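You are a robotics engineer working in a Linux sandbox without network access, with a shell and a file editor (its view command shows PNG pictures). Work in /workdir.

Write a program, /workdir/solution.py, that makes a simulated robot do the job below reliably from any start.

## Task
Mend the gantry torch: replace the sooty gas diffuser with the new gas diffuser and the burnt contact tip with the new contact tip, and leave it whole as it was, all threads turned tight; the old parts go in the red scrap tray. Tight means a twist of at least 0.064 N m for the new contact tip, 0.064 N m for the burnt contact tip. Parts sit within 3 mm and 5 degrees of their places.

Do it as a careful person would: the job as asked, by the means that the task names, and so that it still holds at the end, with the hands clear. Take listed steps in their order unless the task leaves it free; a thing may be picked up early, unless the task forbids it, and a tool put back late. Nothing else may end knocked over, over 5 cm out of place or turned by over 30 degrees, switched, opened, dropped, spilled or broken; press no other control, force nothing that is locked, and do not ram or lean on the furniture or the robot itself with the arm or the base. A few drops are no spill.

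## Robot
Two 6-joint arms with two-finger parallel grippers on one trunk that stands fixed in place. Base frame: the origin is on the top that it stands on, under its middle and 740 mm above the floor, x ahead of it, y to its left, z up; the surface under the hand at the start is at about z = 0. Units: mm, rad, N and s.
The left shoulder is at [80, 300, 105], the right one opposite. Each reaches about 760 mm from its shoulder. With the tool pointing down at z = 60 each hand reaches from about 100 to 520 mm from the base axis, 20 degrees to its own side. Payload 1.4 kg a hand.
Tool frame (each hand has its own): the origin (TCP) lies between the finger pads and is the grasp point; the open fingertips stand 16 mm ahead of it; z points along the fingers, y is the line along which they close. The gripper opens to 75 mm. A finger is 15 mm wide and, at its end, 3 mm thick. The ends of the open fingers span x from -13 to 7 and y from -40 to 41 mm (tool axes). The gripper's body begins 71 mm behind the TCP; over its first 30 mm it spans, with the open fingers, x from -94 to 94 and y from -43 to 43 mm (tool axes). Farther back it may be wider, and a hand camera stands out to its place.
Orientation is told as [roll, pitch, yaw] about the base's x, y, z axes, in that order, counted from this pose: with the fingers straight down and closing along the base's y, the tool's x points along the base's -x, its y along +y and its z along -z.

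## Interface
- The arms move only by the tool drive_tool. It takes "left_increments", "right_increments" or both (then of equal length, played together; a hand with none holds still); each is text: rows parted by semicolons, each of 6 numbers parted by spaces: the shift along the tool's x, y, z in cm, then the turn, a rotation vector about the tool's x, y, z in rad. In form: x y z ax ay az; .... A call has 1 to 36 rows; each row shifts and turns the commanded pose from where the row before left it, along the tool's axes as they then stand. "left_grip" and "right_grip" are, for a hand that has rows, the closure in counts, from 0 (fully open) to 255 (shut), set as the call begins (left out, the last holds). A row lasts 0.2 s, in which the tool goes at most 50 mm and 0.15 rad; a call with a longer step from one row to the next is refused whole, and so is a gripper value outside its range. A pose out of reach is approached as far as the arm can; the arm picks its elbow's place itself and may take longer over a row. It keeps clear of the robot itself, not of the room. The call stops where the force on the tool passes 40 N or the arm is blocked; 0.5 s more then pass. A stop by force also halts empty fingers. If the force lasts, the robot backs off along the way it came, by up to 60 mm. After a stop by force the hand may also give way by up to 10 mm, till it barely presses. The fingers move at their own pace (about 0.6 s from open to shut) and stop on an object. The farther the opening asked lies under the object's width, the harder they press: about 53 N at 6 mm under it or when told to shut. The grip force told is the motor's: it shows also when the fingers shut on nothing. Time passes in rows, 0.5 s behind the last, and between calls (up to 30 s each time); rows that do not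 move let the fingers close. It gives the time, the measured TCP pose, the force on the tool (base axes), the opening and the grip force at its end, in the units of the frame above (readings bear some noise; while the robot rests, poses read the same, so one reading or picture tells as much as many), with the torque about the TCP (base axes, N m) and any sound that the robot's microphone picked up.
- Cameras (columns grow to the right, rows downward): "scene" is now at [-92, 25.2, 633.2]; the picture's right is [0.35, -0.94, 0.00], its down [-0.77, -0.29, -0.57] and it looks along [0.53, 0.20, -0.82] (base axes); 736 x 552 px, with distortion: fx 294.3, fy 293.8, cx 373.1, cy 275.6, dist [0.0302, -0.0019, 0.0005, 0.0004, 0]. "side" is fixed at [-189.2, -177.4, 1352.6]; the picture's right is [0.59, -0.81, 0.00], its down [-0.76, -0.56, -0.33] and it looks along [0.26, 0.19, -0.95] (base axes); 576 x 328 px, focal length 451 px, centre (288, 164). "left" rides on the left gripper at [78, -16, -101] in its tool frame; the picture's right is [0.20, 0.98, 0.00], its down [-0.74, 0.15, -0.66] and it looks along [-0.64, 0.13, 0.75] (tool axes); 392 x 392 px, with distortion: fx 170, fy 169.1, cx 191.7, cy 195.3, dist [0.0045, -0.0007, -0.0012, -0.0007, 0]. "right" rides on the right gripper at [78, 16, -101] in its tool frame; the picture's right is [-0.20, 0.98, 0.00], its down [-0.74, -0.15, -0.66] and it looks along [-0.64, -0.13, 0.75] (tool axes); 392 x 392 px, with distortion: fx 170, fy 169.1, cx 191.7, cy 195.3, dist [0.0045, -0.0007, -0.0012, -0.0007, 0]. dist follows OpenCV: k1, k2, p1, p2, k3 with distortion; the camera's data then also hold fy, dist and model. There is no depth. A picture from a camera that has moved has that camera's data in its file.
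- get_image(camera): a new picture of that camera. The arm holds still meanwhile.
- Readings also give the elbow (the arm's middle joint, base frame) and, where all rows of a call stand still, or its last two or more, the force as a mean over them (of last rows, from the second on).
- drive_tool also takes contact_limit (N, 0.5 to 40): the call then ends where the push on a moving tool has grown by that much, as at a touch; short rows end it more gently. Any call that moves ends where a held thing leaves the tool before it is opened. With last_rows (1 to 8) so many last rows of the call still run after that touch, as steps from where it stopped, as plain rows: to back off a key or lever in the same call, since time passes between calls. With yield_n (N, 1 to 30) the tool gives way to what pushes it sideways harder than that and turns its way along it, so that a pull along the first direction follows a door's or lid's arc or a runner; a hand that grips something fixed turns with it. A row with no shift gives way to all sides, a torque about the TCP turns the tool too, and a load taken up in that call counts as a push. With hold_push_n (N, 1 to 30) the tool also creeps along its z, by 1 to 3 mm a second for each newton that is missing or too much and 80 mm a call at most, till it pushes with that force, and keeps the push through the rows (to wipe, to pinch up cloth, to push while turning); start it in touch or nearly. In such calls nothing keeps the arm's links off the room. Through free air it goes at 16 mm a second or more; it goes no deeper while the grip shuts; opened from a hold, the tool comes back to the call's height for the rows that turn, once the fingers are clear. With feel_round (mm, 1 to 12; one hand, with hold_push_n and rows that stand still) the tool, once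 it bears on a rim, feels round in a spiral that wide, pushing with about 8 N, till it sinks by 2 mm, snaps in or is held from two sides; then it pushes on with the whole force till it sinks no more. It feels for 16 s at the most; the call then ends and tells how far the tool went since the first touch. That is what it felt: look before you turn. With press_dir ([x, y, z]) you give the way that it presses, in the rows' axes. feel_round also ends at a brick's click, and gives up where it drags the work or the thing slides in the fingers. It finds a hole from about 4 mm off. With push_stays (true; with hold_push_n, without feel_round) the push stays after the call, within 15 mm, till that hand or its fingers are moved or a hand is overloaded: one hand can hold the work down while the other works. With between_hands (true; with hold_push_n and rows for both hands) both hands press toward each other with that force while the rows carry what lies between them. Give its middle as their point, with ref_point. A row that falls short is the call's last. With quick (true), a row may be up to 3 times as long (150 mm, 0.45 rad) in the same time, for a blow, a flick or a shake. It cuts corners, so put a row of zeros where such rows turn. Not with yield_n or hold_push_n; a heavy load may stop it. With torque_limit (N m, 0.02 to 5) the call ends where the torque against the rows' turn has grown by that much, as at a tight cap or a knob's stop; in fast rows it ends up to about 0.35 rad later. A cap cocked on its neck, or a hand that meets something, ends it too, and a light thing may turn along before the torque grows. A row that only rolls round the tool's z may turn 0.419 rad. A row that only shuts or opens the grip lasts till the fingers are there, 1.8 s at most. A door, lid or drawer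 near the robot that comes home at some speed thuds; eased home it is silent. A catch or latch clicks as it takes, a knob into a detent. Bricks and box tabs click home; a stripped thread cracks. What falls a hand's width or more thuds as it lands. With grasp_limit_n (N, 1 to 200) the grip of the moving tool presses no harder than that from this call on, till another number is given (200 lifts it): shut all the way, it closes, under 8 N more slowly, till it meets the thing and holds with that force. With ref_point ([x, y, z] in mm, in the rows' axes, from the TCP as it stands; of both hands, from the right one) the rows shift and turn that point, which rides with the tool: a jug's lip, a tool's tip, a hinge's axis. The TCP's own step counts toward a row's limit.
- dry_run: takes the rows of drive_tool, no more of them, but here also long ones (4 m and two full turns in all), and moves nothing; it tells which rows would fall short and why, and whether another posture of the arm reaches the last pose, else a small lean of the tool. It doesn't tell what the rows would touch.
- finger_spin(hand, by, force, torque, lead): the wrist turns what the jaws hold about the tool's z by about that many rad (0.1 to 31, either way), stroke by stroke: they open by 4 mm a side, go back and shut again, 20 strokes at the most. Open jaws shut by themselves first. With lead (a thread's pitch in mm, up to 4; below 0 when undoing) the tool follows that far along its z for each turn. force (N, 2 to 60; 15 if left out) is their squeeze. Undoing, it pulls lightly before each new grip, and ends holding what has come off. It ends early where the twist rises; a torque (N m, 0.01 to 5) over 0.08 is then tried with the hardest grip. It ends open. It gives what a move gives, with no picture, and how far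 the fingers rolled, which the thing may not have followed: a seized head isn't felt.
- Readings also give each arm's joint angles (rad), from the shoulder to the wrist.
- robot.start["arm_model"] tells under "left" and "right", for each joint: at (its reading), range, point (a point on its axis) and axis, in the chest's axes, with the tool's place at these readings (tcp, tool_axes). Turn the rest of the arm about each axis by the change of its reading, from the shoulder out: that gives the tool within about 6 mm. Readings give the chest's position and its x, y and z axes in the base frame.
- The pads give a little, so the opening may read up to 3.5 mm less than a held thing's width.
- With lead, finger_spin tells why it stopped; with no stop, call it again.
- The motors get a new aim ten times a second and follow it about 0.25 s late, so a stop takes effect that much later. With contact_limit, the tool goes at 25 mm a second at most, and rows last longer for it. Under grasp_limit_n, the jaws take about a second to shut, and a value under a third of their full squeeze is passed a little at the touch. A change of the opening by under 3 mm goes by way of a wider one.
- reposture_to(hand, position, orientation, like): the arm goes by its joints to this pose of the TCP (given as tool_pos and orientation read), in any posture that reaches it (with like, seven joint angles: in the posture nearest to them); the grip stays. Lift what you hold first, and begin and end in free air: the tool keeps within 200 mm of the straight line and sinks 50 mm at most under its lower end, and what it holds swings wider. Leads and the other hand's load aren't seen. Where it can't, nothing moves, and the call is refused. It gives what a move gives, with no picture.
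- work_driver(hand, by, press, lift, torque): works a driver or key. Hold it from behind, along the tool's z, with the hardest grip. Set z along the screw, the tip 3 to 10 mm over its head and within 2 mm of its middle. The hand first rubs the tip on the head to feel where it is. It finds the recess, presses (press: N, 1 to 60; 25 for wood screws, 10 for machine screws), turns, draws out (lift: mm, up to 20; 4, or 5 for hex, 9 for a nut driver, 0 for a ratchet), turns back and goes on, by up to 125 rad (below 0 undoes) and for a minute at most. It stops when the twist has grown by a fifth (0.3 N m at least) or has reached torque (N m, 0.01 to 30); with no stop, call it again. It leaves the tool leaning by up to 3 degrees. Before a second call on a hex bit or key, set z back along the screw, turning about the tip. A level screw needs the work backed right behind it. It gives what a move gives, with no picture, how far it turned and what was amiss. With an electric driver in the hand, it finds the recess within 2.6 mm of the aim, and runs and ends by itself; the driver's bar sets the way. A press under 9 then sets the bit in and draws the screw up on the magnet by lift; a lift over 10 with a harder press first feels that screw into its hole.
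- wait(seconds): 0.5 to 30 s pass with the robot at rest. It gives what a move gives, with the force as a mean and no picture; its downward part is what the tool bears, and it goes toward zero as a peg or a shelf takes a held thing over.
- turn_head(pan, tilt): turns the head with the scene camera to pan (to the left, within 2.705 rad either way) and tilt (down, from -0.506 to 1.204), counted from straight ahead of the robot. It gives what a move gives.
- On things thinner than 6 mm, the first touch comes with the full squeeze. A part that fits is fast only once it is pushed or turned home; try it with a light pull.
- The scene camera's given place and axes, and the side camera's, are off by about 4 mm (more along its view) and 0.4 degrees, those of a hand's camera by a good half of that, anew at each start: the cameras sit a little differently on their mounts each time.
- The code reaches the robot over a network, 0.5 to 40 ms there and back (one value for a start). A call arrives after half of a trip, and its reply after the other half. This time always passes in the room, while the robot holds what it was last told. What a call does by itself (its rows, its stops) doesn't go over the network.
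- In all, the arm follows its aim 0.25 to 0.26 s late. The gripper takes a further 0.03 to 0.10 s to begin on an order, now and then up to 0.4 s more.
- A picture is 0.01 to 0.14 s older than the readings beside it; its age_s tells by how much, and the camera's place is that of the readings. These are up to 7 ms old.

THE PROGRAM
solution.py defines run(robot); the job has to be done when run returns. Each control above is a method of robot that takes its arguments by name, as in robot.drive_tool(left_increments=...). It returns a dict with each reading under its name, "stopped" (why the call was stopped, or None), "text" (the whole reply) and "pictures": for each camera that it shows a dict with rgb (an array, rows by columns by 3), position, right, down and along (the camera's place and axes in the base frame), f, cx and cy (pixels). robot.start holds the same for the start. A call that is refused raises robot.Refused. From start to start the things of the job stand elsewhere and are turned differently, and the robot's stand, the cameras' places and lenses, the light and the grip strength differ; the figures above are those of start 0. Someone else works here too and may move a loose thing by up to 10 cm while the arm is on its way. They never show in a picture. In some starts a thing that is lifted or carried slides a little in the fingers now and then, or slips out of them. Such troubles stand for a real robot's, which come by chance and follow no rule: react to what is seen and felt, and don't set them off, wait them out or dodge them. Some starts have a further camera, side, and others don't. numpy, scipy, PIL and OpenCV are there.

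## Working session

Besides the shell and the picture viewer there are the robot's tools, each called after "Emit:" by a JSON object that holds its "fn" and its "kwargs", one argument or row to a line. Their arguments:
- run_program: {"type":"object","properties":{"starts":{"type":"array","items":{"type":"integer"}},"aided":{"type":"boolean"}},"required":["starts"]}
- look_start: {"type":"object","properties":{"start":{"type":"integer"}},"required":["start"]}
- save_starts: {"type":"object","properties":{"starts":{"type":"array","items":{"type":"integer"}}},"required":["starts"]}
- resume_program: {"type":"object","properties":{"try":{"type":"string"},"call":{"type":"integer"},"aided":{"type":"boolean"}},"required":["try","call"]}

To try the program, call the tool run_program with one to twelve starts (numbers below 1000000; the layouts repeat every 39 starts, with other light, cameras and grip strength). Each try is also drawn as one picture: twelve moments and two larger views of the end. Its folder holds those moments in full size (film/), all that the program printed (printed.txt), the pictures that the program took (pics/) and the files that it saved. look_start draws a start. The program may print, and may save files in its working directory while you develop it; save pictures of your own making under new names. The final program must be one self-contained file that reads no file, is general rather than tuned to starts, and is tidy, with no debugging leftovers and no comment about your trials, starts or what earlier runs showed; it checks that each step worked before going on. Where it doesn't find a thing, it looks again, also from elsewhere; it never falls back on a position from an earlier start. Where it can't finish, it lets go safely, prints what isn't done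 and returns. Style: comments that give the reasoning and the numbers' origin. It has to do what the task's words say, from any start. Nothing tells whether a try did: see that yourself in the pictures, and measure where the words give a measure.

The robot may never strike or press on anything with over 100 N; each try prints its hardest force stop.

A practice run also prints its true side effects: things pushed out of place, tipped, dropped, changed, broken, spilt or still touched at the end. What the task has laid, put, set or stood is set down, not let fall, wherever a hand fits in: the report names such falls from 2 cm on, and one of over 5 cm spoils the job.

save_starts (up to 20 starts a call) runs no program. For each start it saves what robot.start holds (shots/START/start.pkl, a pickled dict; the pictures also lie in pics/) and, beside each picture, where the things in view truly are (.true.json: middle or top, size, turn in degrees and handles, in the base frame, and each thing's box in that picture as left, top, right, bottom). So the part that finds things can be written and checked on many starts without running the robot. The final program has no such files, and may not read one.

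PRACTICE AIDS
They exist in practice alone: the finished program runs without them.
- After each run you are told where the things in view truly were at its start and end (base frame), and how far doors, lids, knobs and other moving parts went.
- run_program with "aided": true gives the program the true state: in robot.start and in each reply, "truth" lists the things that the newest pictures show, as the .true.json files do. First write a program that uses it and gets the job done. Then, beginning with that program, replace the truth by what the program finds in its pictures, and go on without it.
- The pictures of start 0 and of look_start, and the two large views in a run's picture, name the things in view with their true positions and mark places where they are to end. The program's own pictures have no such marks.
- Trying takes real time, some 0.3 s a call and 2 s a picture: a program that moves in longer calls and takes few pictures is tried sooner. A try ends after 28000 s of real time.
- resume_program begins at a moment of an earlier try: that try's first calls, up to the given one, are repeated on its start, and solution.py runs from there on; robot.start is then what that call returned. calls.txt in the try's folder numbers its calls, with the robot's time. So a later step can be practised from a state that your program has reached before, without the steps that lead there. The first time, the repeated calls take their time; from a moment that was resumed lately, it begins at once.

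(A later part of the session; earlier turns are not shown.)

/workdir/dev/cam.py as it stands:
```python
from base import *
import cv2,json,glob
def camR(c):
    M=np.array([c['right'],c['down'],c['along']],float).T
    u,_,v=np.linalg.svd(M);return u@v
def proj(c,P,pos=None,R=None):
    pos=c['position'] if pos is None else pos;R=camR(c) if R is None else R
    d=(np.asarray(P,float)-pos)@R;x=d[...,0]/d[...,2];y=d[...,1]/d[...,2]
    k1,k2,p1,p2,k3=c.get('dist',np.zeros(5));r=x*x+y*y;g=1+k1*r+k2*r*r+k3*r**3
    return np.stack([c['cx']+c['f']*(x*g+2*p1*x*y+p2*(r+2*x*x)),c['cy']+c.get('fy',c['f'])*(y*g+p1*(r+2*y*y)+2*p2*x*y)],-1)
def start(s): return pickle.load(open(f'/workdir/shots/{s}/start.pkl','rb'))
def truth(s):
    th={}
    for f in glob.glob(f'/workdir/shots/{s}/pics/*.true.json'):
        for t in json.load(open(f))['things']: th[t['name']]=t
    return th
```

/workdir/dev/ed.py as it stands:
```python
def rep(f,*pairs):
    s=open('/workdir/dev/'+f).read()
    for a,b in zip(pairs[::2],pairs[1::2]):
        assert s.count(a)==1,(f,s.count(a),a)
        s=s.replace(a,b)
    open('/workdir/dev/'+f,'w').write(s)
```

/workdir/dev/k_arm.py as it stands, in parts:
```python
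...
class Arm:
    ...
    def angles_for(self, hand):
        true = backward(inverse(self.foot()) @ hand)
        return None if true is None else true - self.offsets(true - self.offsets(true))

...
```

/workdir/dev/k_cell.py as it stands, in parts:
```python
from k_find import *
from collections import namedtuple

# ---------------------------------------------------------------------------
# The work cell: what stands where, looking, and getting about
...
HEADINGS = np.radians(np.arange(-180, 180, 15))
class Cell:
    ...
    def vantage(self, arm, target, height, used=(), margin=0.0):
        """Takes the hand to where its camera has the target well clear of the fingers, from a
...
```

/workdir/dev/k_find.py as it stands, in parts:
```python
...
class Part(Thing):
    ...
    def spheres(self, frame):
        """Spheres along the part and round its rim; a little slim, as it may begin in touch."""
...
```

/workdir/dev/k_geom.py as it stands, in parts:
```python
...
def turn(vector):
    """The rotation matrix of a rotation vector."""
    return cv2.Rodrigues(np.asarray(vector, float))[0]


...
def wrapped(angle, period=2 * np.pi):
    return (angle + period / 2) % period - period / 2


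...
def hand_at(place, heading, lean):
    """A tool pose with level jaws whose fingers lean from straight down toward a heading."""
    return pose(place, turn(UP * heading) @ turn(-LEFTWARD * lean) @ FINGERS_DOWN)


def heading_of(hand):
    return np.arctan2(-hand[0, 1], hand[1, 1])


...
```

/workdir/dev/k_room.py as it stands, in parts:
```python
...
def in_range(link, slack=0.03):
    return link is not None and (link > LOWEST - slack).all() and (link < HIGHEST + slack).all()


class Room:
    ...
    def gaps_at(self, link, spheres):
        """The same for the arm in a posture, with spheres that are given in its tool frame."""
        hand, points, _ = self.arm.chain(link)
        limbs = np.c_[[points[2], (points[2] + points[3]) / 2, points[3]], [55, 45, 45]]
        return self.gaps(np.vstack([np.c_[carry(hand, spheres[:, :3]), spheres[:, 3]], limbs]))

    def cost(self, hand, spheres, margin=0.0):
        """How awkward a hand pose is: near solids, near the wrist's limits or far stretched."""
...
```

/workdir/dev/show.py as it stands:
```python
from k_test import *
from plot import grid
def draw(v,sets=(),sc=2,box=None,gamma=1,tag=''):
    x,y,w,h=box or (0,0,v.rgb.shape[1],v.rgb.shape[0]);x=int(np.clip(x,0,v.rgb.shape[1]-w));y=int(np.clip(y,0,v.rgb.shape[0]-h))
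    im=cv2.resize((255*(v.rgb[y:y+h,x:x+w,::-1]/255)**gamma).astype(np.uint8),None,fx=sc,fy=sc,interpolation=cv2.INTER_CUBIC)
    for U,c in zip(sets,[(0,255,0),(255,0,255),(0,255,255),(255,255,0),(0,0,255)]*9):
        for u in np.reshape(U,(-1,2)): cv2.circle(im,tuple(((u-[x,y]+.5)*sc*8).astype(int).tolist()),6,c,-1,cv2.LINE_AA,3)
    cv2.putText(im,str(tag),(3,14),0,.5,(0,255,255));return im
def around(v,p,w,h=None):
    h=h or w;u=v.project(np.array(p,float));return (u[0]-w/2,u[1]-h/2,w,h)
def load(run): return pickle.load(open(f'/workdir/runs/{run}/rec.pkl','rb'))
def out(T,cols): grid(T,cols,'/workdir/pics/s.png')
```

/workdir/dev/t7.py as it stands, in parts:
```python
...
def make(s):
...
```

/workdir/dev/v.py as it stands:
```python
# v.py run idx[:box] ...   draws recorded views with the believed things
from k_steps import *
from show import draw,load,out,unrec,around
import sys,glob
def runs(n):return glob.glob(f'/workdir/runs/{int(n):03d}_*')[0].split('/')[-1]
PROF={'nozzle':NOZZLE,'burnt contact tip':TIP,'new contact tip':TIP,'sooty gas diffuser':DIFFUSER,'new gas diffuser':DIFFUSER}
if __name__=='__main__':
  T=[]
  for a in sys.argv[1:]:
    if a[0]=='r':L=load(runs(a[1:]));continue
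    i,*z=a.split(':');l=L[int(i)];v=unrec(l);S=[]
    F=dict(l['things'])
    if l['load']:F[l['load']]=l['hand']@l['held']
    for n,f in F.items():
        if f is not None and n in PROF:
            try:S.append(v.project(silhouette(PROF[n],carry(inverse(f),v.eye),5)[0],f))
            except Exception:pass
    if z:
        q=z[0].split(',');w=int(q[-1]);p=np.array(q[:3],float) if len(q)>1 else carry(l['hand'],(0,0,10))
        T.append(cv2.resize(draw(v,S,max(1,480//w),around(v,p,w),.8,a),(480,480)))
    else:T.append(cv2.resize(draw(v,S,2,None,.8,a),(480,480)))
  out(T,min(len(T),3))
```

```bash
cd /workdir/runs/021_start0; grep -v "sees scrap\|sees tip rack" log.txt | awk '/sooty gas/{f=1} f||NR<40' | cut -c1-200; cat ../021_start5/log.txt | head -12
```

```text
   0    0 prepare ========
   8   12 sees new contact tip [  28.8 -100.    22.5] up fit0.80 err [-1.2 -0.  -0.5]
   8   12 sees new gas diffuser [ -36.7 -262.8   10. ] up fit0.95 err [ 1.3 -0.8  0. ]
   8   12 survey #0
  11   21 sight_torch #1 True r [-56.  -53.7 211.5] h63 l0.33 o75.4 sd0.9
  14   26 sight_torch #2 True r [ 27.7 -46.5 179. ] h104 l0.46 o75.4 sd0.5
  18   36 sight_torch #3 True r [-63.3  38.1 143.9] h15 l0.33 o75.4 sd0.3
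  23   53 sight_torch #4 True l [-52.9 110.4 211.3] h-46 l0.27 o75.3 sd0.6
  26   60 sight_torch #5 True l [-48.8  41.7 176.1] h14 l0.30 o75.3 sd0.4
  30   70 sight_torch #6 True l [  8.5  88.9 149.4] h-104 l0.30 o75.3 sd0.3
  30   70 take_nozzle_off ========
  32   76 sees new contact tip [  29.  -100.    22.5] up fit0.88 err [-1.  -0.  -0.5]
  32   76 sees new gas diffuser [ -36.5 -262.9   10. ] up fit1.03 err [ 1.5 -0.9  0. ]
  32   76 survey #7
  35   87 approach nozzle cost2 op45 arc0 l [ -3.7   1.4 221.4] h-60 l0.28 o45.8
  36   87 sight_torch #8 True l [ -3.8   1.5 220.5] h-60 l0.28 o45.8 sd0.3
  43  101 shut_on l [ -0.9   2.9 124.1] h-59 l0.28 o27.8 F[ 0.3 -0.9 -0.3]
  44  104    !! drive_tool ['heard: pop'] None
  44  104 lift l [ -2.5   3.6 220.4] h-60 l0.27 o27.8
  46  109 bring l [-131.3  -54.3  130. ] h-59 l0.26 o27.8 goal [-128.5  -58.     0. ]
  48  114 let_go l [-130.4  -55.2   60.4] h-60 l0.27 o27.8 foot [-129.1  -57.4    1.2] F[ 0.9 -1.2  1.8]
  51  119 search nozzle
  53  127 sees new contact tip [  29.  -100.    22.5] up fit0.88 err [-1.  -0.  -0.5]
  53  127 sees new gas diffuser [ -36.7 -262.8   10. ] up fit1.03 err [ 1.3 -0.8  0. ]
  53  127 sees nozzle [-129.   -57.3   38. ] up fit0.98 err [-0.   0.7  0. ]
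  53  127 survey #9
  53  127 scrap ======== burnt contact tip
  54  127 sees new contact tip [  28.9 -100.1   22.5] up fit0.89 err [-1.1 -0.1 -0.5]
  54  127 sees new gas diffuser [ -36.6 -262.9   10. ] up fit1.03 err [ 1.4 -0.9  0. ]
  54  127 sees nozzle [-129.   -57.4   38. ] up fit0.98 err [0.  0.6 0. ]
  54  127 survey #10
  57  140 approach burnt contact tip cost7 op28 arc9 l [  0.8   1.1 171.5] h-105 l0.29 o27.9
  58  140 sight_torch #11 True l [  0.6   1.2 171.4] h-105 l0.29 o27.9 sd0.3
  62  148 shut_on l [  0.5   2.8 121.3] h-105 l0.27 o11.7 F[ 1.1  0.2 -0.3]
  64  156 swing_back l [ -6.   -1.8 121.4] h14 l0.27 o10.8 tw 
  69  171 shut_on l [  0.4   2.1 122.9] h-105 l0.28 o10.9 F[ 0.  -0.2  0.5]
  71  179 swing_back l [ -3.5  -1.  123.3] h14 l0.28 o10.9 tw 
  75  192 shut_on l [  0.2   2.1 122.4] h-105 l0.28 o10.6 F[-0.6  1.1  0. ]
  77  201 swing_back l [ -2.8  -0.2 122.4] h14 l0.28 o10.6 tw 
 173  472 scrap ======== sooty gas diffuser
 175  476 sees new contact tip [  29.  -100.    22.5] up fit0.88 err [-1.   0.  -0.5]
 175  476 sees new gas diffuser [ -36.7 -262.8   10. ] up fit1.03 err [ 1.3 -0.8  0. ]
 175  476 sees nozzle [-128.9  -57.4   38. ] up fit0.99 err [0.1 0.6 0. ]
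 175  476 sees burnt contact tip NO (true [-11. 332.  27.])
 175  476 survey #17
 178  487 approach sooty gas diffuser cost13 op38 arc0 l [ -0.9  -0.9 149.6] h-45 l0.29 o37.5
 179  487 sight_torch #18 True l [ -1.3  -0.5 149.8] h-44 l0.29 o37.5 sd0.2
 184  497 shut_on l [ -2.6   2.4 100.3] h-45 l0.27 o18.9 F[-1.4  2.   0.1]
 185  499 lift l [ -1.1   1.  145.5] h-45 l0.28 o18.9
 187  504 bring l [-11.9 266.1  98.3] h59 l0.26 o18.9 goal [ -8.  270.8   4. ]
 188  504 sight_torch #19 False l [-11.9 266.1  98.3] h59 l0.26 o18.9 sd2.6 load err [-2.2 -0.9 -0.1]
 190  510 let_go l [-11.9 267.2  24.9] h59 l0.26 o18.9 foot [-10.3 270.2   3.5] F[-0.7  0.3  3.1]
 194  515 sight_torch #20 False l [-11.3 265.1 101. ] h59 l0.27 o32.7 sd2.5
 194  515 check_scrapped 0.74
 194  515 fit_diffuser ========
 196  520 sees new contact tip [  28.9 -100.    22.5] up fit0.88 err [-1.1 -0.  -0.5]
 196  520 sees new gas diffuser [ -36.6 -262.8   10. ] up fit1.03 err [ 1.4 -0.8  0. ]
 196  520 sees nozzle [-128.9  -57.3   38. ] up fit0.98 err [0.1 0.7 0. ]
 196  520 sees burnt contact tip NO (true [-11. 332.  27.])
 196  520 sees sooty gas diffuser [ -5.4 272.   10. ] up fit0.74 err [ 1.6  0.  -4. ]
 196  520 survey #21
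 199  530 approach new gas diffuser cost12 op38 arc0 r [ -41.6 -262.6   95.7] h0 l0.27 o38.1
 200  530 sight_torch #22 False r [ -41.6 -262.6   95.7] h0 l0.27 o38.1 sd3.8
 200  530 sees new gas diffuser [ -40.6 -263.5   10. ] up fit1.03 err [-2.6 -1.5  0. ]
 202  533 sight_torch #23 False r [ -44.7 -263.8   44.9] h0 l0.27 o38.1 sd4.0
 202  533 sees new gas diffuser [ -40.2 -264.    10. ] up fit1.03 err [-2.2 -2.   0. ]
 212  550 shut_on r [ -42.8 -263.6   21.5] h0 l0.28 o19.2 F[ 0.8  0.1 -0.1]
 213  553 lift r [ -40.6 -264.4   97.4] h0 l0.29 o19.2
 214  553 sight_torch #24 False r [ -40.6 -264.4   97.4] h0 l0.29 o19.2 sd3.8 load err [-1.9 -0.3  0. ]
 214  553 measure_load [ 3.2 -0.9 -1.8 -0.3  1.5  0. ] 32 -> err [ 1.3 -1.2 -1.8]
 216  558 bring r [ -3.8  -4.2 153.8] h59 l0.32 o19.2 goal [ 0.  0. 79.]
 217  558 sight_torch #25 True r [ -4.   -3.5 153.7] h59 l0.32 o19.2 sd0.3 load err [ 2.8  3.5 -3.3]
 217  558 measure_load [-1.  -0.1  1.2 -0.1  0.2 -0. ] 30 -> err [ 2.4  2.6 -2.1]
 219  561 sight_torch #26 True r [ -4.2  -3.8 124.2] h60 l0.30 o19.2 sd0.2 load err [ 2.1  2.1 -1.7]
 230  578 foot_height [ 0.2  0.1 99.1] F[0.5 0.6 1. ]
 230  578 foot_height [ 0.2  0.1 99.1] F[0.5 0.6 1. ]
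 238  592 foot_height [ 0.9  0.8 99.2] F[ 0.2 -1.4  1.1]
 238  592 foot_height [ 0.9  0.8 99.2] F[ 0.2 -1.4  1.1]
 245  603 foot_height [-0.1 -1.7 99.5] F[0.1 0.3 1.9]
 245  603 foot_height [-0.1 -1.7 99.5] F[0.1 0.3 1.9]
 250  612 foot_height [ 0.2  0.3 99. ] F[ 0.6 -0.7  0.9]
 250  612 foot_height [ 0.2  0.3 99. ] F[ 0.6 -0.7  0.9]
 255  621 foot_height [ 2.1  2.4 93.9] F[-0.6 -0.8 -0.6]
 256  623 foot_height [ 2.5  2.  77.5] F[-0.9 -0.5  0.6]
 256  623 let_go r [-0.9 -2.  99.4] h59 l0.31 o19.1 foot [ 2.5  2.  77.5] F[-0.9 -0.5  0.6]
 260  628 sight_torch #27 True r [  0.7  -1.7 156.6] h60 l0.32 o33.0 sd0.2
 260  628 check_on_torch 0.70
 260  628 fit_tip ========
 262  635 sees new contact tip [  28.8 -100.    22.5] up fit0.89 err [-1.2 -0.  -0.5]
 262  635 sees nozzle [-128.9  -57.3   38. ] up fit0.99 err [0.1 0.7 0. ]
 262  635 sees burnt contact tip NO (true [-11. 332.  27.])
 262  635 sees sooty gas diffuser [ -5.4 272.1  10. ] up fit0.73 err [ 1.6  0.1 -4. ]
 262  635 survey #28
 266  649 approach new contact tip cost9 op29 arc0 l [ 32.7 -98.3 103.5] h-45 l0.29 o28.9
 267  649 sight_torch #29 False l [ 32.7 -98.3 103.5] h-45 l0.29 o28.9 sd1.1
 267  649 sees new contact tip [  29.8 -100.7   22.5] up fit1.01 err [-0.2 -0.7 -0.5]
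 269  652 sight_torch #30 False l [ 31.7 -98.4  70.7] h-44 l0.29 o28.9 sd1.1
 269  652 sees new contact tip [  29.  -100.    22.5] up fit1.01 err [-1.  -0.  -0.5]
 278  668 shut_on l [ 27.  -97.6  27.4] h-43 l0.28 o11.6 F[-0.9  1.1 -0.5]
 279  671 lift l [ 29.8 -97.5  90.8] h-43 l0.25 o11.6
 280  671 sight_torch #31 True l [ 30.1 -97.1  91.2] h-43 l0.26 o11.6 sd0.5 load err [ 0.3 -0.2  0.2]
 280  671 measure_load [-0.5 -0.1  0.5 -0.4 -2.2 -0. ] 24 -> err [-0.2  0.1  0.7]
 282  674 bring l [ -0.6   0.6 161.9] h-45 l0.22 o11.6 goal [ 0.  0. 94.]
 283  674 sight_torch #32 True l [ -0.3   0.9 162.2] h-44 l0.22 o11.6 sd0.2 load err [-0.7  0.2  1.6]
 283  674 measure_load [-0.4 -0.1  0.1 -0.  -1.1 -0. ] 22 -> err [-1.   0.5  1.8]
 285  676 sight_torch #33 True l [ -2.8   2.3 129.7] h-45 l0.20 o11.6 sd0.2 load err [-0.7  1.   2.2]
 298  699 holds_fast True rose 0.1 l [ -0.1   2.7 126.4] h-89 l0.23 o10.7
 298  699 let_go l [ -0.1   2.7 126.4] h-89 l0.23 o10.7 foot [-0.1  0.6 99.5] F[-2.1  2.6 -9. ]
 305  721 approach new contact tip cost1 op28 arc9 l [ -2.    0.4 173.8] h14 l0.28 o27.8
 306  721 sight_torch #34 True l [ -1.4   0.8 173.8] h14 l0.29 o27.8 sd0.2
 310  729 shut_on l [ -2.8  -0.4 125. ] h14 l0.28 o11.5 F[-0.8  1.4 -0.1]
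 318  746 swing_back l [  0.6   2.2 124.7] h-104 l0.29 o11.1 tw [0.03, -0.01, 0.01, 0.08, 0.0, 0.0, 0.04, 0.04]
 322  759 shut_on l [ -2.7  -0.9 125.9] h15 l0.28 o11.4 F[-0.1  0.8  0.1]
 330  776 swing_back l [  0.    1.1 125.2] h-104 l0.29 o11.1 tw [-0.01, -0.02, 0.03, 0.01, 0.06, 0.05, 0.01, 0.01]
 334  788 shut_on l [ -2.4  -0.1 125.2] h15 l0.28 o10.9 F[-0.1 -0.2 -0.8]
 342  805 swing_back l [  1.1   2.9 124.3] h-104 l0.29 o10.9 tw [0.02, 0.01, 0.05, 0.0, -0.03, 0.04, 0.01, 0.05]
 346  818 shut_on l [ -2.6  -0.  124.6] h15 l0.28 o10.8 F[-0.3  0.3  0.4]
 354  835 swing_back l [  0.9   2.6 124.2] h-104 l0.29 o10.8 tw [0.05, 0.0, 0.0, 0.03, 0.03, -0.01, 0.03, 0.0]
 357  844 sight_torch #35 True l [ -2.4  -0.6 124.6] h15 l0.28 o27.7 sd0.2
 359  848 shut_on l [ -2.5  -0.6 124.6] h15 l0.28 o10.6 F[0.2 0.  0. ]
 367  866 swing_back l [  1.1   2.4 124.1] h-104 l0.28 o10.6 tw [0.03, 0.04, 0.04, 0.03, 0.06, 0.03, 0.02, 0.01]
 371  879 shut_on l [ -3.   -0.4 123.1] h15 l0.28 o10.9 F[-0.6  0.8  0.3]
 379  896 swing_back l [  1.1   2.7 123.1] h-104 l0.28 o10.9 tw [0.01, -0.02, 0.02, 0.05, -0.01, 0.04, 0.05, -0.01]
 384  910 shut_on l [ -2.6  -0.5 123.9] h15 l0.28 o10.7 F[-0.1 -0.8  0.6]
 392  927 swing_back l [  0.5   1.9 123.5] h-104 l0.28 o10.7 tw [-0.02, 0.07, 0.05, 0.03, 0.02, 0.02, 0.02, 0.01]
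 397  942 shut_on l [ -1.7   0.  123.1] h15 l0.28 o10.6 F[-0.5  0.8 -0.2]
 405  959 swing_back l [  0.6   1.9 122.5] h-104 l0.28 o10.6 tw [0.01, 0.0, -0.02, -0.01, 0.06, -0.04, 0.04, -0.01]
 408  967 sight_torch #36 True l [ -3.1  -1.7 122.8] h14 l0.28 o27.8 sd0.2
 411  973 shut_on l [ -3.   -0.9 122.7] h15 l0.28 o10.7 F[ 0.1  0.  -0.4]
 419  991 swing_back l [  1.2   2.8 122.1] h-104 l0.28 o10.7 tw [-0.01, 0.01, -0.03, 0.03, 0.05, 0.03, 0.01, 0.07]
 423 1003 shut_on l [ -2.8  -0.6 122.1] h15 l0.28 o10.8 F[ 1.5 -1.4  0.7]
 431 1020 swing_back l [  0.4   2.  121.3] h-104 l0.28 o10.8 tw [0.04, -0.01, -0.01, 0.03, 0.0, 0.04, 0.0, 0.04]
 436 1035 shut_on l [ -3.6  -1.1 122.4] h14 l0.28 o10.9 F[ 0.5 -0.4  0.2]
 444 1052 swing_back l [  0.4   2.2 122.3] h-104 l0.28 o10.9 tw [0.02, 0.05, 0.02, 0.02, 0.06, 0.01, -0.01, 0.06]
 448 1064 shut_on l [ -3.   -1.1 121.3] h15 l0.28 o11.1 F[ 0.2 -0.2  0.5]
 454 1077 swing_back l [  0.2   1.6 121.2] h-73 l0.29 o11.8 tw [0.06, 0.01, 0.04, 0.08, 0.2, 0.26]
 457 1084 sight_torch #37 True l [ -2.   -1.4 123. ] h15 l0.28 o28.0 sd0.2
 460 1090 shut_on l [ -2.9  -1.  120.6] h15 l0.28 o11.4 F[0.7 0.7 0. ]
 464 1097 tighten [0.16, 0.24]
 465 1097 sight_torch #38 True l [ -0.8   0.5 165.9] h-13 l0.29 o27.7 sd0.2
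 465 1097 check_on_torch 0.92
 465 1097 fit_nozzle ========
 467 1105 sees nozzle [-128.9  -57.3   38. ] up fit0.98 err [0.1 0.7 0. ]
 467 1105 sees burnt contact tip NO (true [-11. 332.  27.])
 467 1105 sees sooty gas diffuser [ -5.4 272.1  10. ] up fit0.73 err [ 1.6  0.1 -4. ]
 467 1105 survey #39
 471 1118 approach nozzle cost2 op45 arc0 l [-128.4  -59.8  134.3] h-59 l0.29 o45.7
 472 1118 sight_torch #40 True l [-128.3  -59.3  134.1] h-59 l0.29 o45.7 sd0.3
 472 1118 sees nozzle [-129.   -57.8   38. ] up fit1.06 err [0.  0.2 0. ]
 474 1121 sight_torch #41 True l [-129.2  -56.8   97.9] h-59 l0.27 o45.7 sd0.3
 474 1121 sees nozzle [-128.8  -57.7   38. ] up fit1.06 err [0.2 0.3 0. ]
 484 1138 shut_on l [-128.7  -54.4   58.8] h-59 l0.28 o27.7 F[-0.6  0.8  1.2]
 485 1141 lift l [-128.2  -53.2  129.3] h-59 l0.26 o27.7
 486 1141 sight_torch #42 True l [-128.4  -53.1  129.1] h-59 l0.26 o27.7 sd0.3 load err [ 0.9 -0.2 -0.8]
 486 1141 measure_load [-1.3 -0.3  0.5  0.  -2.6  0. ] 116 -> err [ 0.3  0.2 -0.2]
 486 1141 TROUBLE the nozzle can't be brought to its place
 486 1141 recover ========
 488 1145 bring l [ -77.2 -103.2  131.5] h-59 l0.22 o27.7 goal [ -78.3 -107.8    0. ]
 490 1149 let_go l [ -76.5 -104.9   58.8] h-59 l0.22 o27.7 foot [ -76.3 -105.5    0.5] F[-0.1  2.   0.7]
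 495 1164 fit_nozzle ========
 496 1164 sees nozzle [ -77.1 -105.1   38. ] up fit1.01 err [ 0.9 -0.1  0. ]
 496 1164 sees burnt contact tip NO (true [-11. 332.  27.])
 496 1164 sees sooty gas diffuser [ -5.4 272.1  10. ] up fit0.73 err [ 1.6  0.1 -4. ]
 496 1164 survey #43
 500 1178 approach nozzle cost2 op45 arc0 l [ -78.9 -103.1  134.3] h-60 l0.28 o45.7
 501 1178 sight_torch #44 True l [ -79.8 -103.3  134.2] h-60 l0.28 o45.7 sd0.3
 501 1178 sees nozzle [ -77.5 -105.1   38. ] up fit1.06 err [ 0.5 -0.1  0. ]
 503 1180 sight_torch #45 True l [ -76.8 -101.5   99.9] h-59 l0.28 o45.7 sd0.3
 503 1180 sees nozzle [ -77.3 -105.2   38. ] up fit1.06 err [ 0.7 -0.2  0. ]
 508 1190 shut_on l [ -78.8 -102.2   58.7] h-59 l0.28 o27.4 F[-0.2  1.3 -0.3]
 509 1193 lift l [-77.9 -99.8 128.2] h-59 l0.26 o27.4
 510 1193 sight_torch #46 True l [-78.2 -99.9 128.3] h-59 l0.26 o27.4 sd0.3 load err [ 0.3 -0.5 -0.4]
 510 1193 measure_load [-1.2 -0.2 -0.3  0.7 -2.   0. ] 104 -> err [-0.1  0.1 -0.8]
 512 1198 bring l [ -4.    3.4 219.8] h-44 l0.24 o27.4 goal [ 0.  0. 65.]
 513 1198 sight_torch #47 True l [ -4.3   3.5 219.6] h-44 l0.24 o27.4 sd0.2 load err [-0.2  0.  -0.4]
 513 1198 measure_load [-0.2 -0.   0.2 -0.  -0.1  0. ] 93 -> err [-0.4  0.1 -0.2]
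 515 1200 sight_torch #48 True l [ -3.3   1.9 199.1] h-44 l0.23 o27.4 sd0.2 load err [-0.5 -0.3  0.3]
 525 1216 foot_height [-0.1  0.3 88.6] F[-1.4  0.  -3.2]
 526 1218 foot_height [ 0.1  0.3 74.3] F[-1.2  1.7 -2.5]
 526 1218 let_go l [ -1.4   2.2 133.1] h-44 l0.25 o27.6 foot [ 0.1  0.3 74.3] F[-1.2  1.7 -2.5]
 533 1239 approach nozzle cost8 op45 arc0 l [ -5.1   0.5 232.4] h-45 l0.29 o45.4
 534 1239 sight_torch #49 True l [ -4.9   0.7 232.3] h-45 l0.29 o45.4 sd0.2
 540 1251 shut_on l [ -2.3   1.8 135.6] h-45 l0.28 o27.4 F[ 1.  -0.6  0. ]
 544 1260    !! drive_tool ['heard: snap'] None
 544 1260 let_go l [ -0.6   1.3 125.4] h-45 l0.32 o27.4 foot  F[-0.3 -0.2  8.8]
 548 1266 sight_torch #50 True l [  0.1  -0.5 181.9] h-45 l0.33 o40.4 sd0.2
 548 1266 fit_nozzle [ 0.5 -0.6 -2.9  0.3 -0.1 -0. ] 123
   0    0 prepare ========
   8   12 sees scrap tray [ -7.9 300.   16. ] up fit0.95 err [2.1 0.  0. ]
   8   12 sees tip rack [  31.1 -219.7    8. ] up fit0.92 err False
   8   12 sees new contact tip [-39.8 -72.5  22.5] up fit0.92 err [ 1.2 -0.5 -0.5]
   8   12 sees new gas diffuser [-70.5  58.7  10. ] up fit0.95 err [ 0.5 -0.3  0. ]
   8   12 survey #0
   8   12 TROUBLE the right hand's camera gets no good view of the plate
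   8   12 recover ========
   8   12 prepare ========
   8   12 TROUBLE the right hand's camera gets no good view of the plate
   8   12 recover ========
   8   12 prepare ========
```

View /workdir/runs/021_start0/film.png

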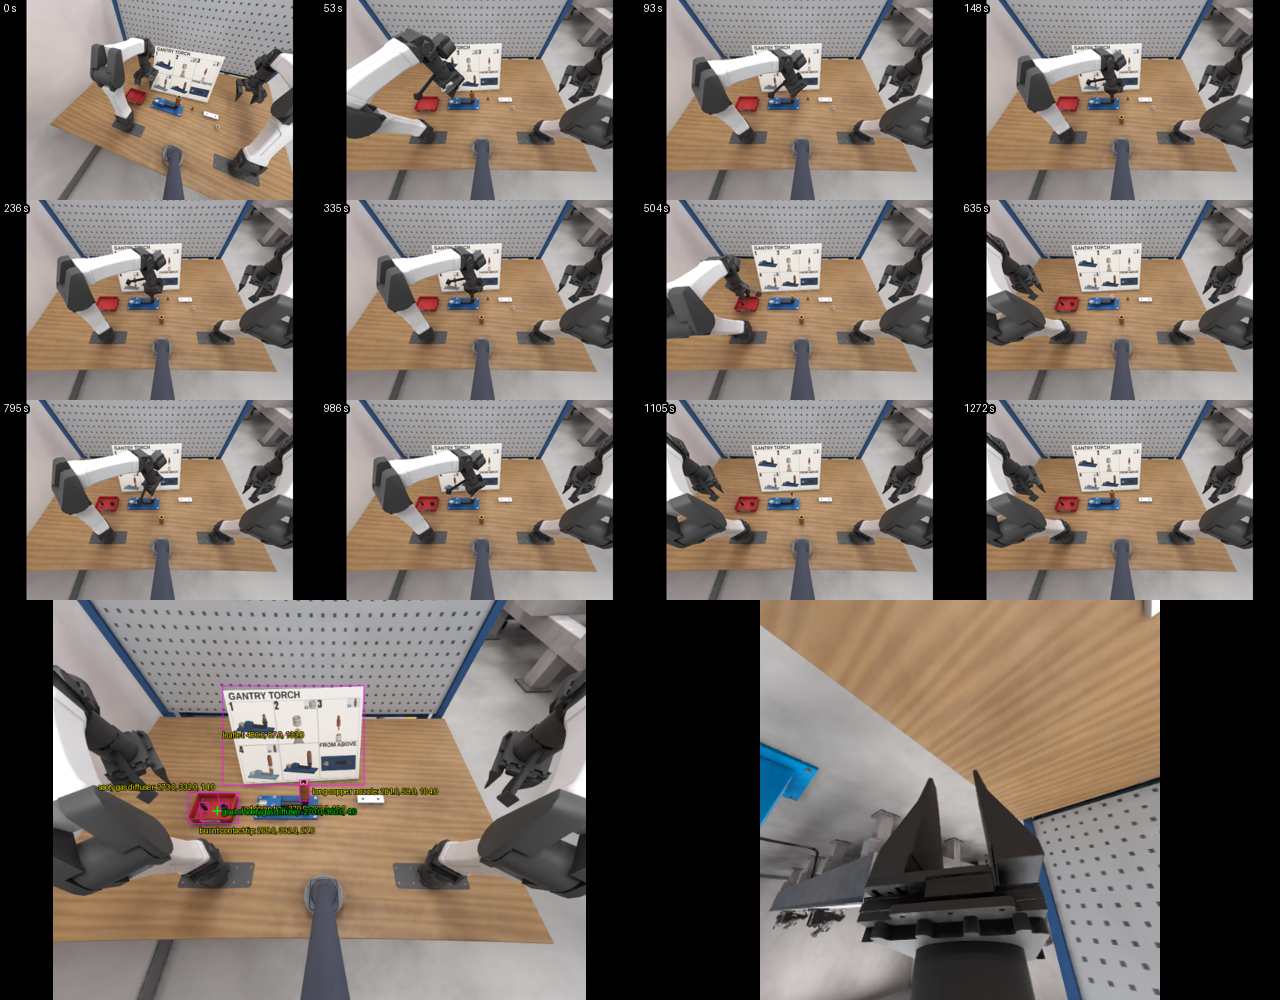

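```bash
cd /workdir/dev; cat > t8.py <<'E'
from t7 import *
np.set_printoptions(precision=2,suppress=True,linewidth=200)
print([j['range'] for j in start(0)['arm_model']['left']['joints']] if 'joints' in start(0)['arm_model']['left'] else start(0)['arm_model']['left'])
for s in range(39):
    j=make(s);o=[]
    for a in j.arms:
        room=j.room(a);sp=j.spheres(a);n=0;target=55*LEFTWARD;height=215;gs=[]
        for lean, back in (0.35, 0.8 * height - 54), (0.45, 0.9 * height - 54), (0.3, 0.6 * height - 54):
            for heading in HEADINGS:
                hand = hand_at(target + height * UP - back * turn(UP * heading)[:, 0], heading, lean)
                l=a.angles_for(hand)
                if in_range(l,0):gs.append(room.gaps_at(l,sp).min())
        o.append((a.name,len(gs),np.sort(gs)[::-1][:3].round()))
    print(s,-j.base[:2,3],*o)
E
OMP_NUM_THREADS=1 python3 t8.py; python3 v.py r21 24:60 25:60 26:60 31:80 33:80 42:160 23:60 27:0,0,89,70 21:-8,300,20,100
```

```text
{'at': [0.01344, 0.06912, 0.0, 1.77395, 1.29521, 1.55247, 0.02059], 'range': [[-2.58309, 3.01942], [-1.53589, 2.05949], [0.0, 0.0], [0.03491, 3.05433], [-1.53589, 1.53589], [0.03491, 3.10669], [-2.05949, 2.05949]], 'point': [[60.0, 300.0, -40.9], [80.0, 299.7, 0.0], [80.0, 299.7, 0.0], [98.2, 299.5, 263.4], [350.3, 296.1, 255.3], [390.1, 295.6, 181.4], [350.7, 295.4, 146.0]], 'axis': [[0.0, 0.0, -1.0], [0.0135, 0.9999, 0.0], [0.0, 0.0, 0.0], [0.0135, 0.9999, 0.0], [0.0135, 0.9999, 0.0], [0.9999, -0.0135, 0.0032], [-0.003, 0.0184, 0.9998]], 'slides': [False, False, False, False, False, False, False], 'tcp': [307.1, 292.7, 14.9], 'tool_axes': [[-1.0, -0.0071, -0.0029], [-0.0071, 0.9998, -0.0184], [0.003, -0.0184, -0.9998]]}
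0 [280.  60.] ('right', 8, array([98., 93., 92.])) ('left', 8, array([117., 110., 109.]))
1 [230. -90.] ('right', 11, array([94., 90., 84.])) ('left', 14, array([159., 146., 141.]))
2 [280. -40.] ('right', 14, array([98., 93., 93.])) ('left', 13, array([147., 136., 130.]))
3 [280. -40.] ('right', 14, array([98., 93., 93.])) ('left', 13, array([136., 130., 124.]))
4 [ 280. -140.] ('right', 10, array([94., 92., 91.])) ('left', 11, array([155., 151., 150.]))
5 [ 180. -140.] ('right', 0, array([], dtype=float64)) ('left', 13, array([125., 120., 119.]))
6 [ 280. -140.] ('right', 10, array([94., 92., 91.])) ('left', 11, array([158., 157., 156.]))
7 [280. -40.] ('right', 14, array([98., 93., 93.])) ('left', 13, array([147., 136., 130.]))
8 [280.  10.] ('right', 13, array([98., 93., 92.])) ('left', 12, array([138., 127., 125.]))
9 [280. -40.] ('right', 14, array([98., 93., 93.])) ('left', 13, array([147., 136., 130.]))
10 [280. -40.] ('right', 14, array([98., 93., 93.])) ('left', 13, array([147., 136., 130.]))
11 [230.  60.] ('right', 10, array([93., 92., 90.])) ('left', 0, array([], dtype=float64))
12 [ 230. -140.] ('right', 3, array([96., 62., 60.])) ('left', 13, array([137., 136., 131.]))
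13 [280. -40.] ('right', 14, array([98., 93., 93.])) ('left', 13, array([136., 133., 130.]))
14 [280. -40.] ('right', 14, array([98., 93., 93.])) ('left', 13, array([147., 136., 130.]))
15 [280. -40.] ('right', 14, array([98., 93., 93.])) ('left', 13, array([147., 136., 130.]))
16 [ 230. -140.] ('right', 3, array([62., 60., 52.])) ('left', 13, array([149., 149., 137.]))
17 [280. -90.] ('right', 12, array([107.,  98.,  92.])) ('left', 14, array([153., 144., 140.]))
18 [280. -90.] ('right', 12, array([107.,  98.,  92.])) ('left', 14, array([156., 153., 144.]))
19 [280. -40.] ('right', 14, array([98., 93., 93.])) ('left', 13, array([137., 136., 130.]))
20 [ 280. -140.] ('right', 10, array([94., 92., 91.])) ('left', 11, array([158., 156., 155.]))
21 [280.  10.] ('right', 13, array([98., 93., 92.])) ('left', 12, array([139., 127., 125.]))
22 [280.  60.] ('right', 8, array([98., 93., 92.])) ('left', 8, array([117., 110., 109.]))
23 [230. 110.] ('right', 8, array([93., 92., 90.])) ('left', 0, array([], dtype=float64))
24 [280. -40.] ('right', 14, array([98., 93., 92.])) ('left', 13, array([136., 130., 123.]))
25 [ 280. -140.] ('right', 10, array([94., 92., 91.])) ('left', 11, array([158., 156., 155.]))
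26 [280. -40.] ('right', 14, array([98., 93., 93.])) ('left', 13, array([147., 136., 130.]))
27 [280. -40.] ('right', 14, array([98., 93., 93.])) ('left', 13, array([147., 136., 130.]))
28 [ 280. -140.] ('right', 10, array([94., 92., 91.])) ('left', 11, array([158., 156., 155.]))
29 [280.  60.] ('right', 8, array([98., 92., 90.])) ('left', 8, array([117., 110., 109.]))
30 [ 280. -140.] ('right', 10, array([94., 92., 91.])) ('left', 11, array([151., 135., 123.]))
31 [280.  60.] ('right', 8, array([98., 92., 90.])) ('left', 8, array([114., 110., 109.]))
32 [280. -40.] ('right', 14, array([98., 93., 92.])) ('left', 13, array([147., 136., 130.]))
33 [180. -40.] ('right', 12, array([93., 90., 87.])) ('left', 12, array([120., 117., 117.]))
34 [280. -40.] ('right', 14, array([98., 93., 93.])) ('left', 13, array([146., 136., 130.]))
35 [ 280. -140.] ('right', 10, array([94., 92., 91.])) ('left', 11, array([158., 156., 155.]))
36 [280. -40.] ('right', 14, array([98., 93., 93.])) ('left', 13, array([147., 136., 130.]))
37 [280. -40.] ('right', 14, array([98., 93., 93.])) ('left', 13, array([147., 136., 130.]))
38 [230.  60.] ('right', 10, array([93., 92., 90.])) ('left', 0, array([], dtype=float64))Traceback (most recent call last):
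  File "/workdir/dev/v.py", line 11, in <module>
    i,*z=a.split(':');l=L[int(i)];v=unrec(l);S=[]
                        ~^^^^^^^^
IndexError: list index out of range
```

View /workdir/pics/s.png

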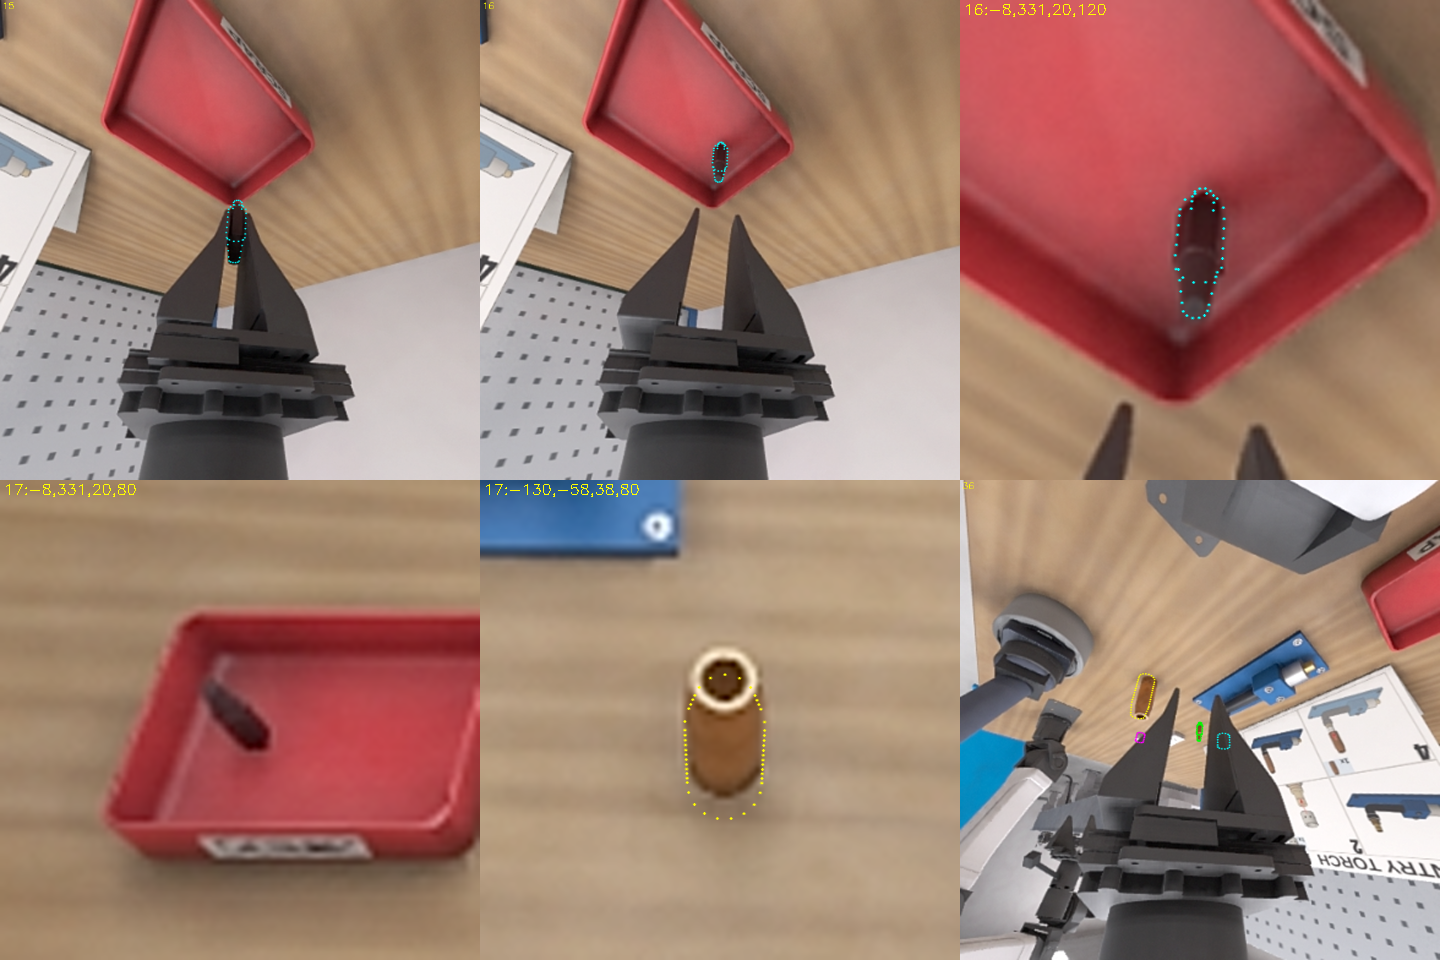

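```bash
cd /workdir/dev; cat > e.py <<'E'
from ed import rep
rep('v.py',"""def runs(n):return glob.glob(f'/workdir/runs/{int(n):03d}_*')[0].split('/')[-1]""","""def runs(n):
    n,s=n.split('_');return f'{int(n):03d}_start{s}'""")
rep('k_cell.py','''        for lean, back in (0.35, 0.8 * height - 54), (0.45, 0.9 * height - 54), (0.3, 0.6 * height - 54):
            for heading in HEADINGS:
                hand = hand_at(target + height * UP - back * turn(UP * heading)[:, 0], heading, lean)
                novelty = min([abs(wrapped(heading - other)) for other in used] + [1.0])
                options.append((room.cost(hand, spheres, margin) + 4 * abs(lean - 0.35) - 12 * novelty, hand))
''','''        # The picture is free from -0.15 to 0.65 rad off the fingers' direction.
        for lean, slant, drop in product((0.32, 0.45, 0.6), (0.3, 0.17, 0.05), (0, 35)):
            eye = (hand_at((height - drop) * UP, 0, lean) @ arm.mount)[:3, 3]
            back = eye[0] + eye[2] * np.tan(lean + slant)
            for heading in HEADINGS:
                hand = hand_at(target + (height - drop) * UP - back * turn(UP * heading)[:, 0], heading, lean)
                novelty = min([abs(wrapped(heading - other)) for other in used] + [1.0])
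                options.append((room.cost(hand, spheres, margin) + 8 * (lean - slant) + drop / 12 - 12 * novelty, hand))
''','from collections import namedtuple\n','from collections import namedtuple\nfrom itertools import product\n')
E
python3 e.py; cat > t8.py <<'E'
from t7 import *
np.set_printoptions(precision=2,suppress=True,linewidth=200)
for s in 0,5,11,12,16,23,33,38:
    j=make(s);o=[]
    for a in j.arms:
        a.allows=lambda p:True
        def f(path,a=a):a.link=path[-1]
        a.follow=f;used=[]
        for h,m in (215,45),(175,10),(150,10):
            r=j.vantage(a,55*LEFTWARD,h,used,m);used.append(heading_of(a.hand));o.append('%s %s h%d l%.2f|'%(r,a.hand[:3,3].round(),np.degrees(used[-1]),np.arccos(-a.hand[2,2])))
        a.link=PARKED[a.name]
    print(s,*o)
E
time OMP_NUM_THREADS=1 python3 t8.py; python3 v.py r21_0 24:60 25:60 26:60 31:80 33:80 42:160 23:60 27:0,0,89,70 21:-8,300,20,100
```

```text
0 True [-49. -30. 215.] h59 l0.32| True [ 26. -43. 175.] h105 l0.45| True [-76.  35. 150.] h14 l0.45| True [-70. 125. 215.] h-44 l0.32| True [-68.  37. 175.] h14 l0.32| True [ 13. 105. 150.] h-105 l0.32|
5 True [-24.  14. 215.] h59 l0.32| True [ 13.  32. 175.] h119 l0.32| True [-77.  34. 150.] h14 l0.45| True [-25. 149. 215.] h-75 l0.32| True [ 34. 114. 175.] h-119 l0.32| True [ 33.  64. 115.] h14 l0.32|
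11 True [-25. -39. 215.] h75 l0.32| True [-60.  20. 175.] h29 l0.32| True [ 58. -45. 150.] h119 l0.60| True [-34.  89. 215.] h-44 l0.32| True [  7.  80. 175.] h-105 l0.32| True [ 17.  65. 150.] h29 l0.32|
12 True [-69. -14. 215.] h45 l0.32| True [ 18. -12. 175.] h105 l0.32| True [-50.  68. 150.] h-15 l0.32| True [-50. 141. 215.] h-59 l0.32| True [ 51. 144. 175.] h-119 l0.45| True [-51.  69. 150.] h-15 l0.32|
16 True [-70. -15. 215.] h45 l0.32| True [ 18. -12. 175.] h105 l0.32| True [-50.  68. 150.] h-14 l0.32| True [-49. 140. 215.] h-59 l0.32| True [ 51. 143. 175.] h-119 l0.45| True [-50.  68. 150.] h-15 l0.32|
23 True [-36. -78. 215.] h74 l0.45| True [-87.   5. 175.] h29 l0.45| True [ 58. -45. 150.] h120 l0.60| True [ -4.  59. 215.] h-44 l0.32| True [  9.  57. 175.] h14 l0.32| True [  3.  68. 150.] h-105 l0.32|
33 True [-25. -40. 215.] h75 l0.32| True [ 10.  58. 175.] h14 l0.32| True [-14.  69. 150.] h135 l0.32| True [-49. 140. 215.] h-59 l0.32| True [ 35. 116. 175.] h-119 l0.32| True [ 19.  60. 150.] h14 l0.32|
38 True [-26. -40. 215.] h75 l0.32| True [-61.  20. 175.] h29 l0.32| True [ 59. -47. 150.] h120 l0.60| True [-33.  88. 215.] h-45 l0.32| True [  6.  79. 175.] h-105 l0.32| True [ 18.  65. 150.] h30 l0.32|
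real	0m38.692s
user	0m37.966s
sys	0m0.146s
```

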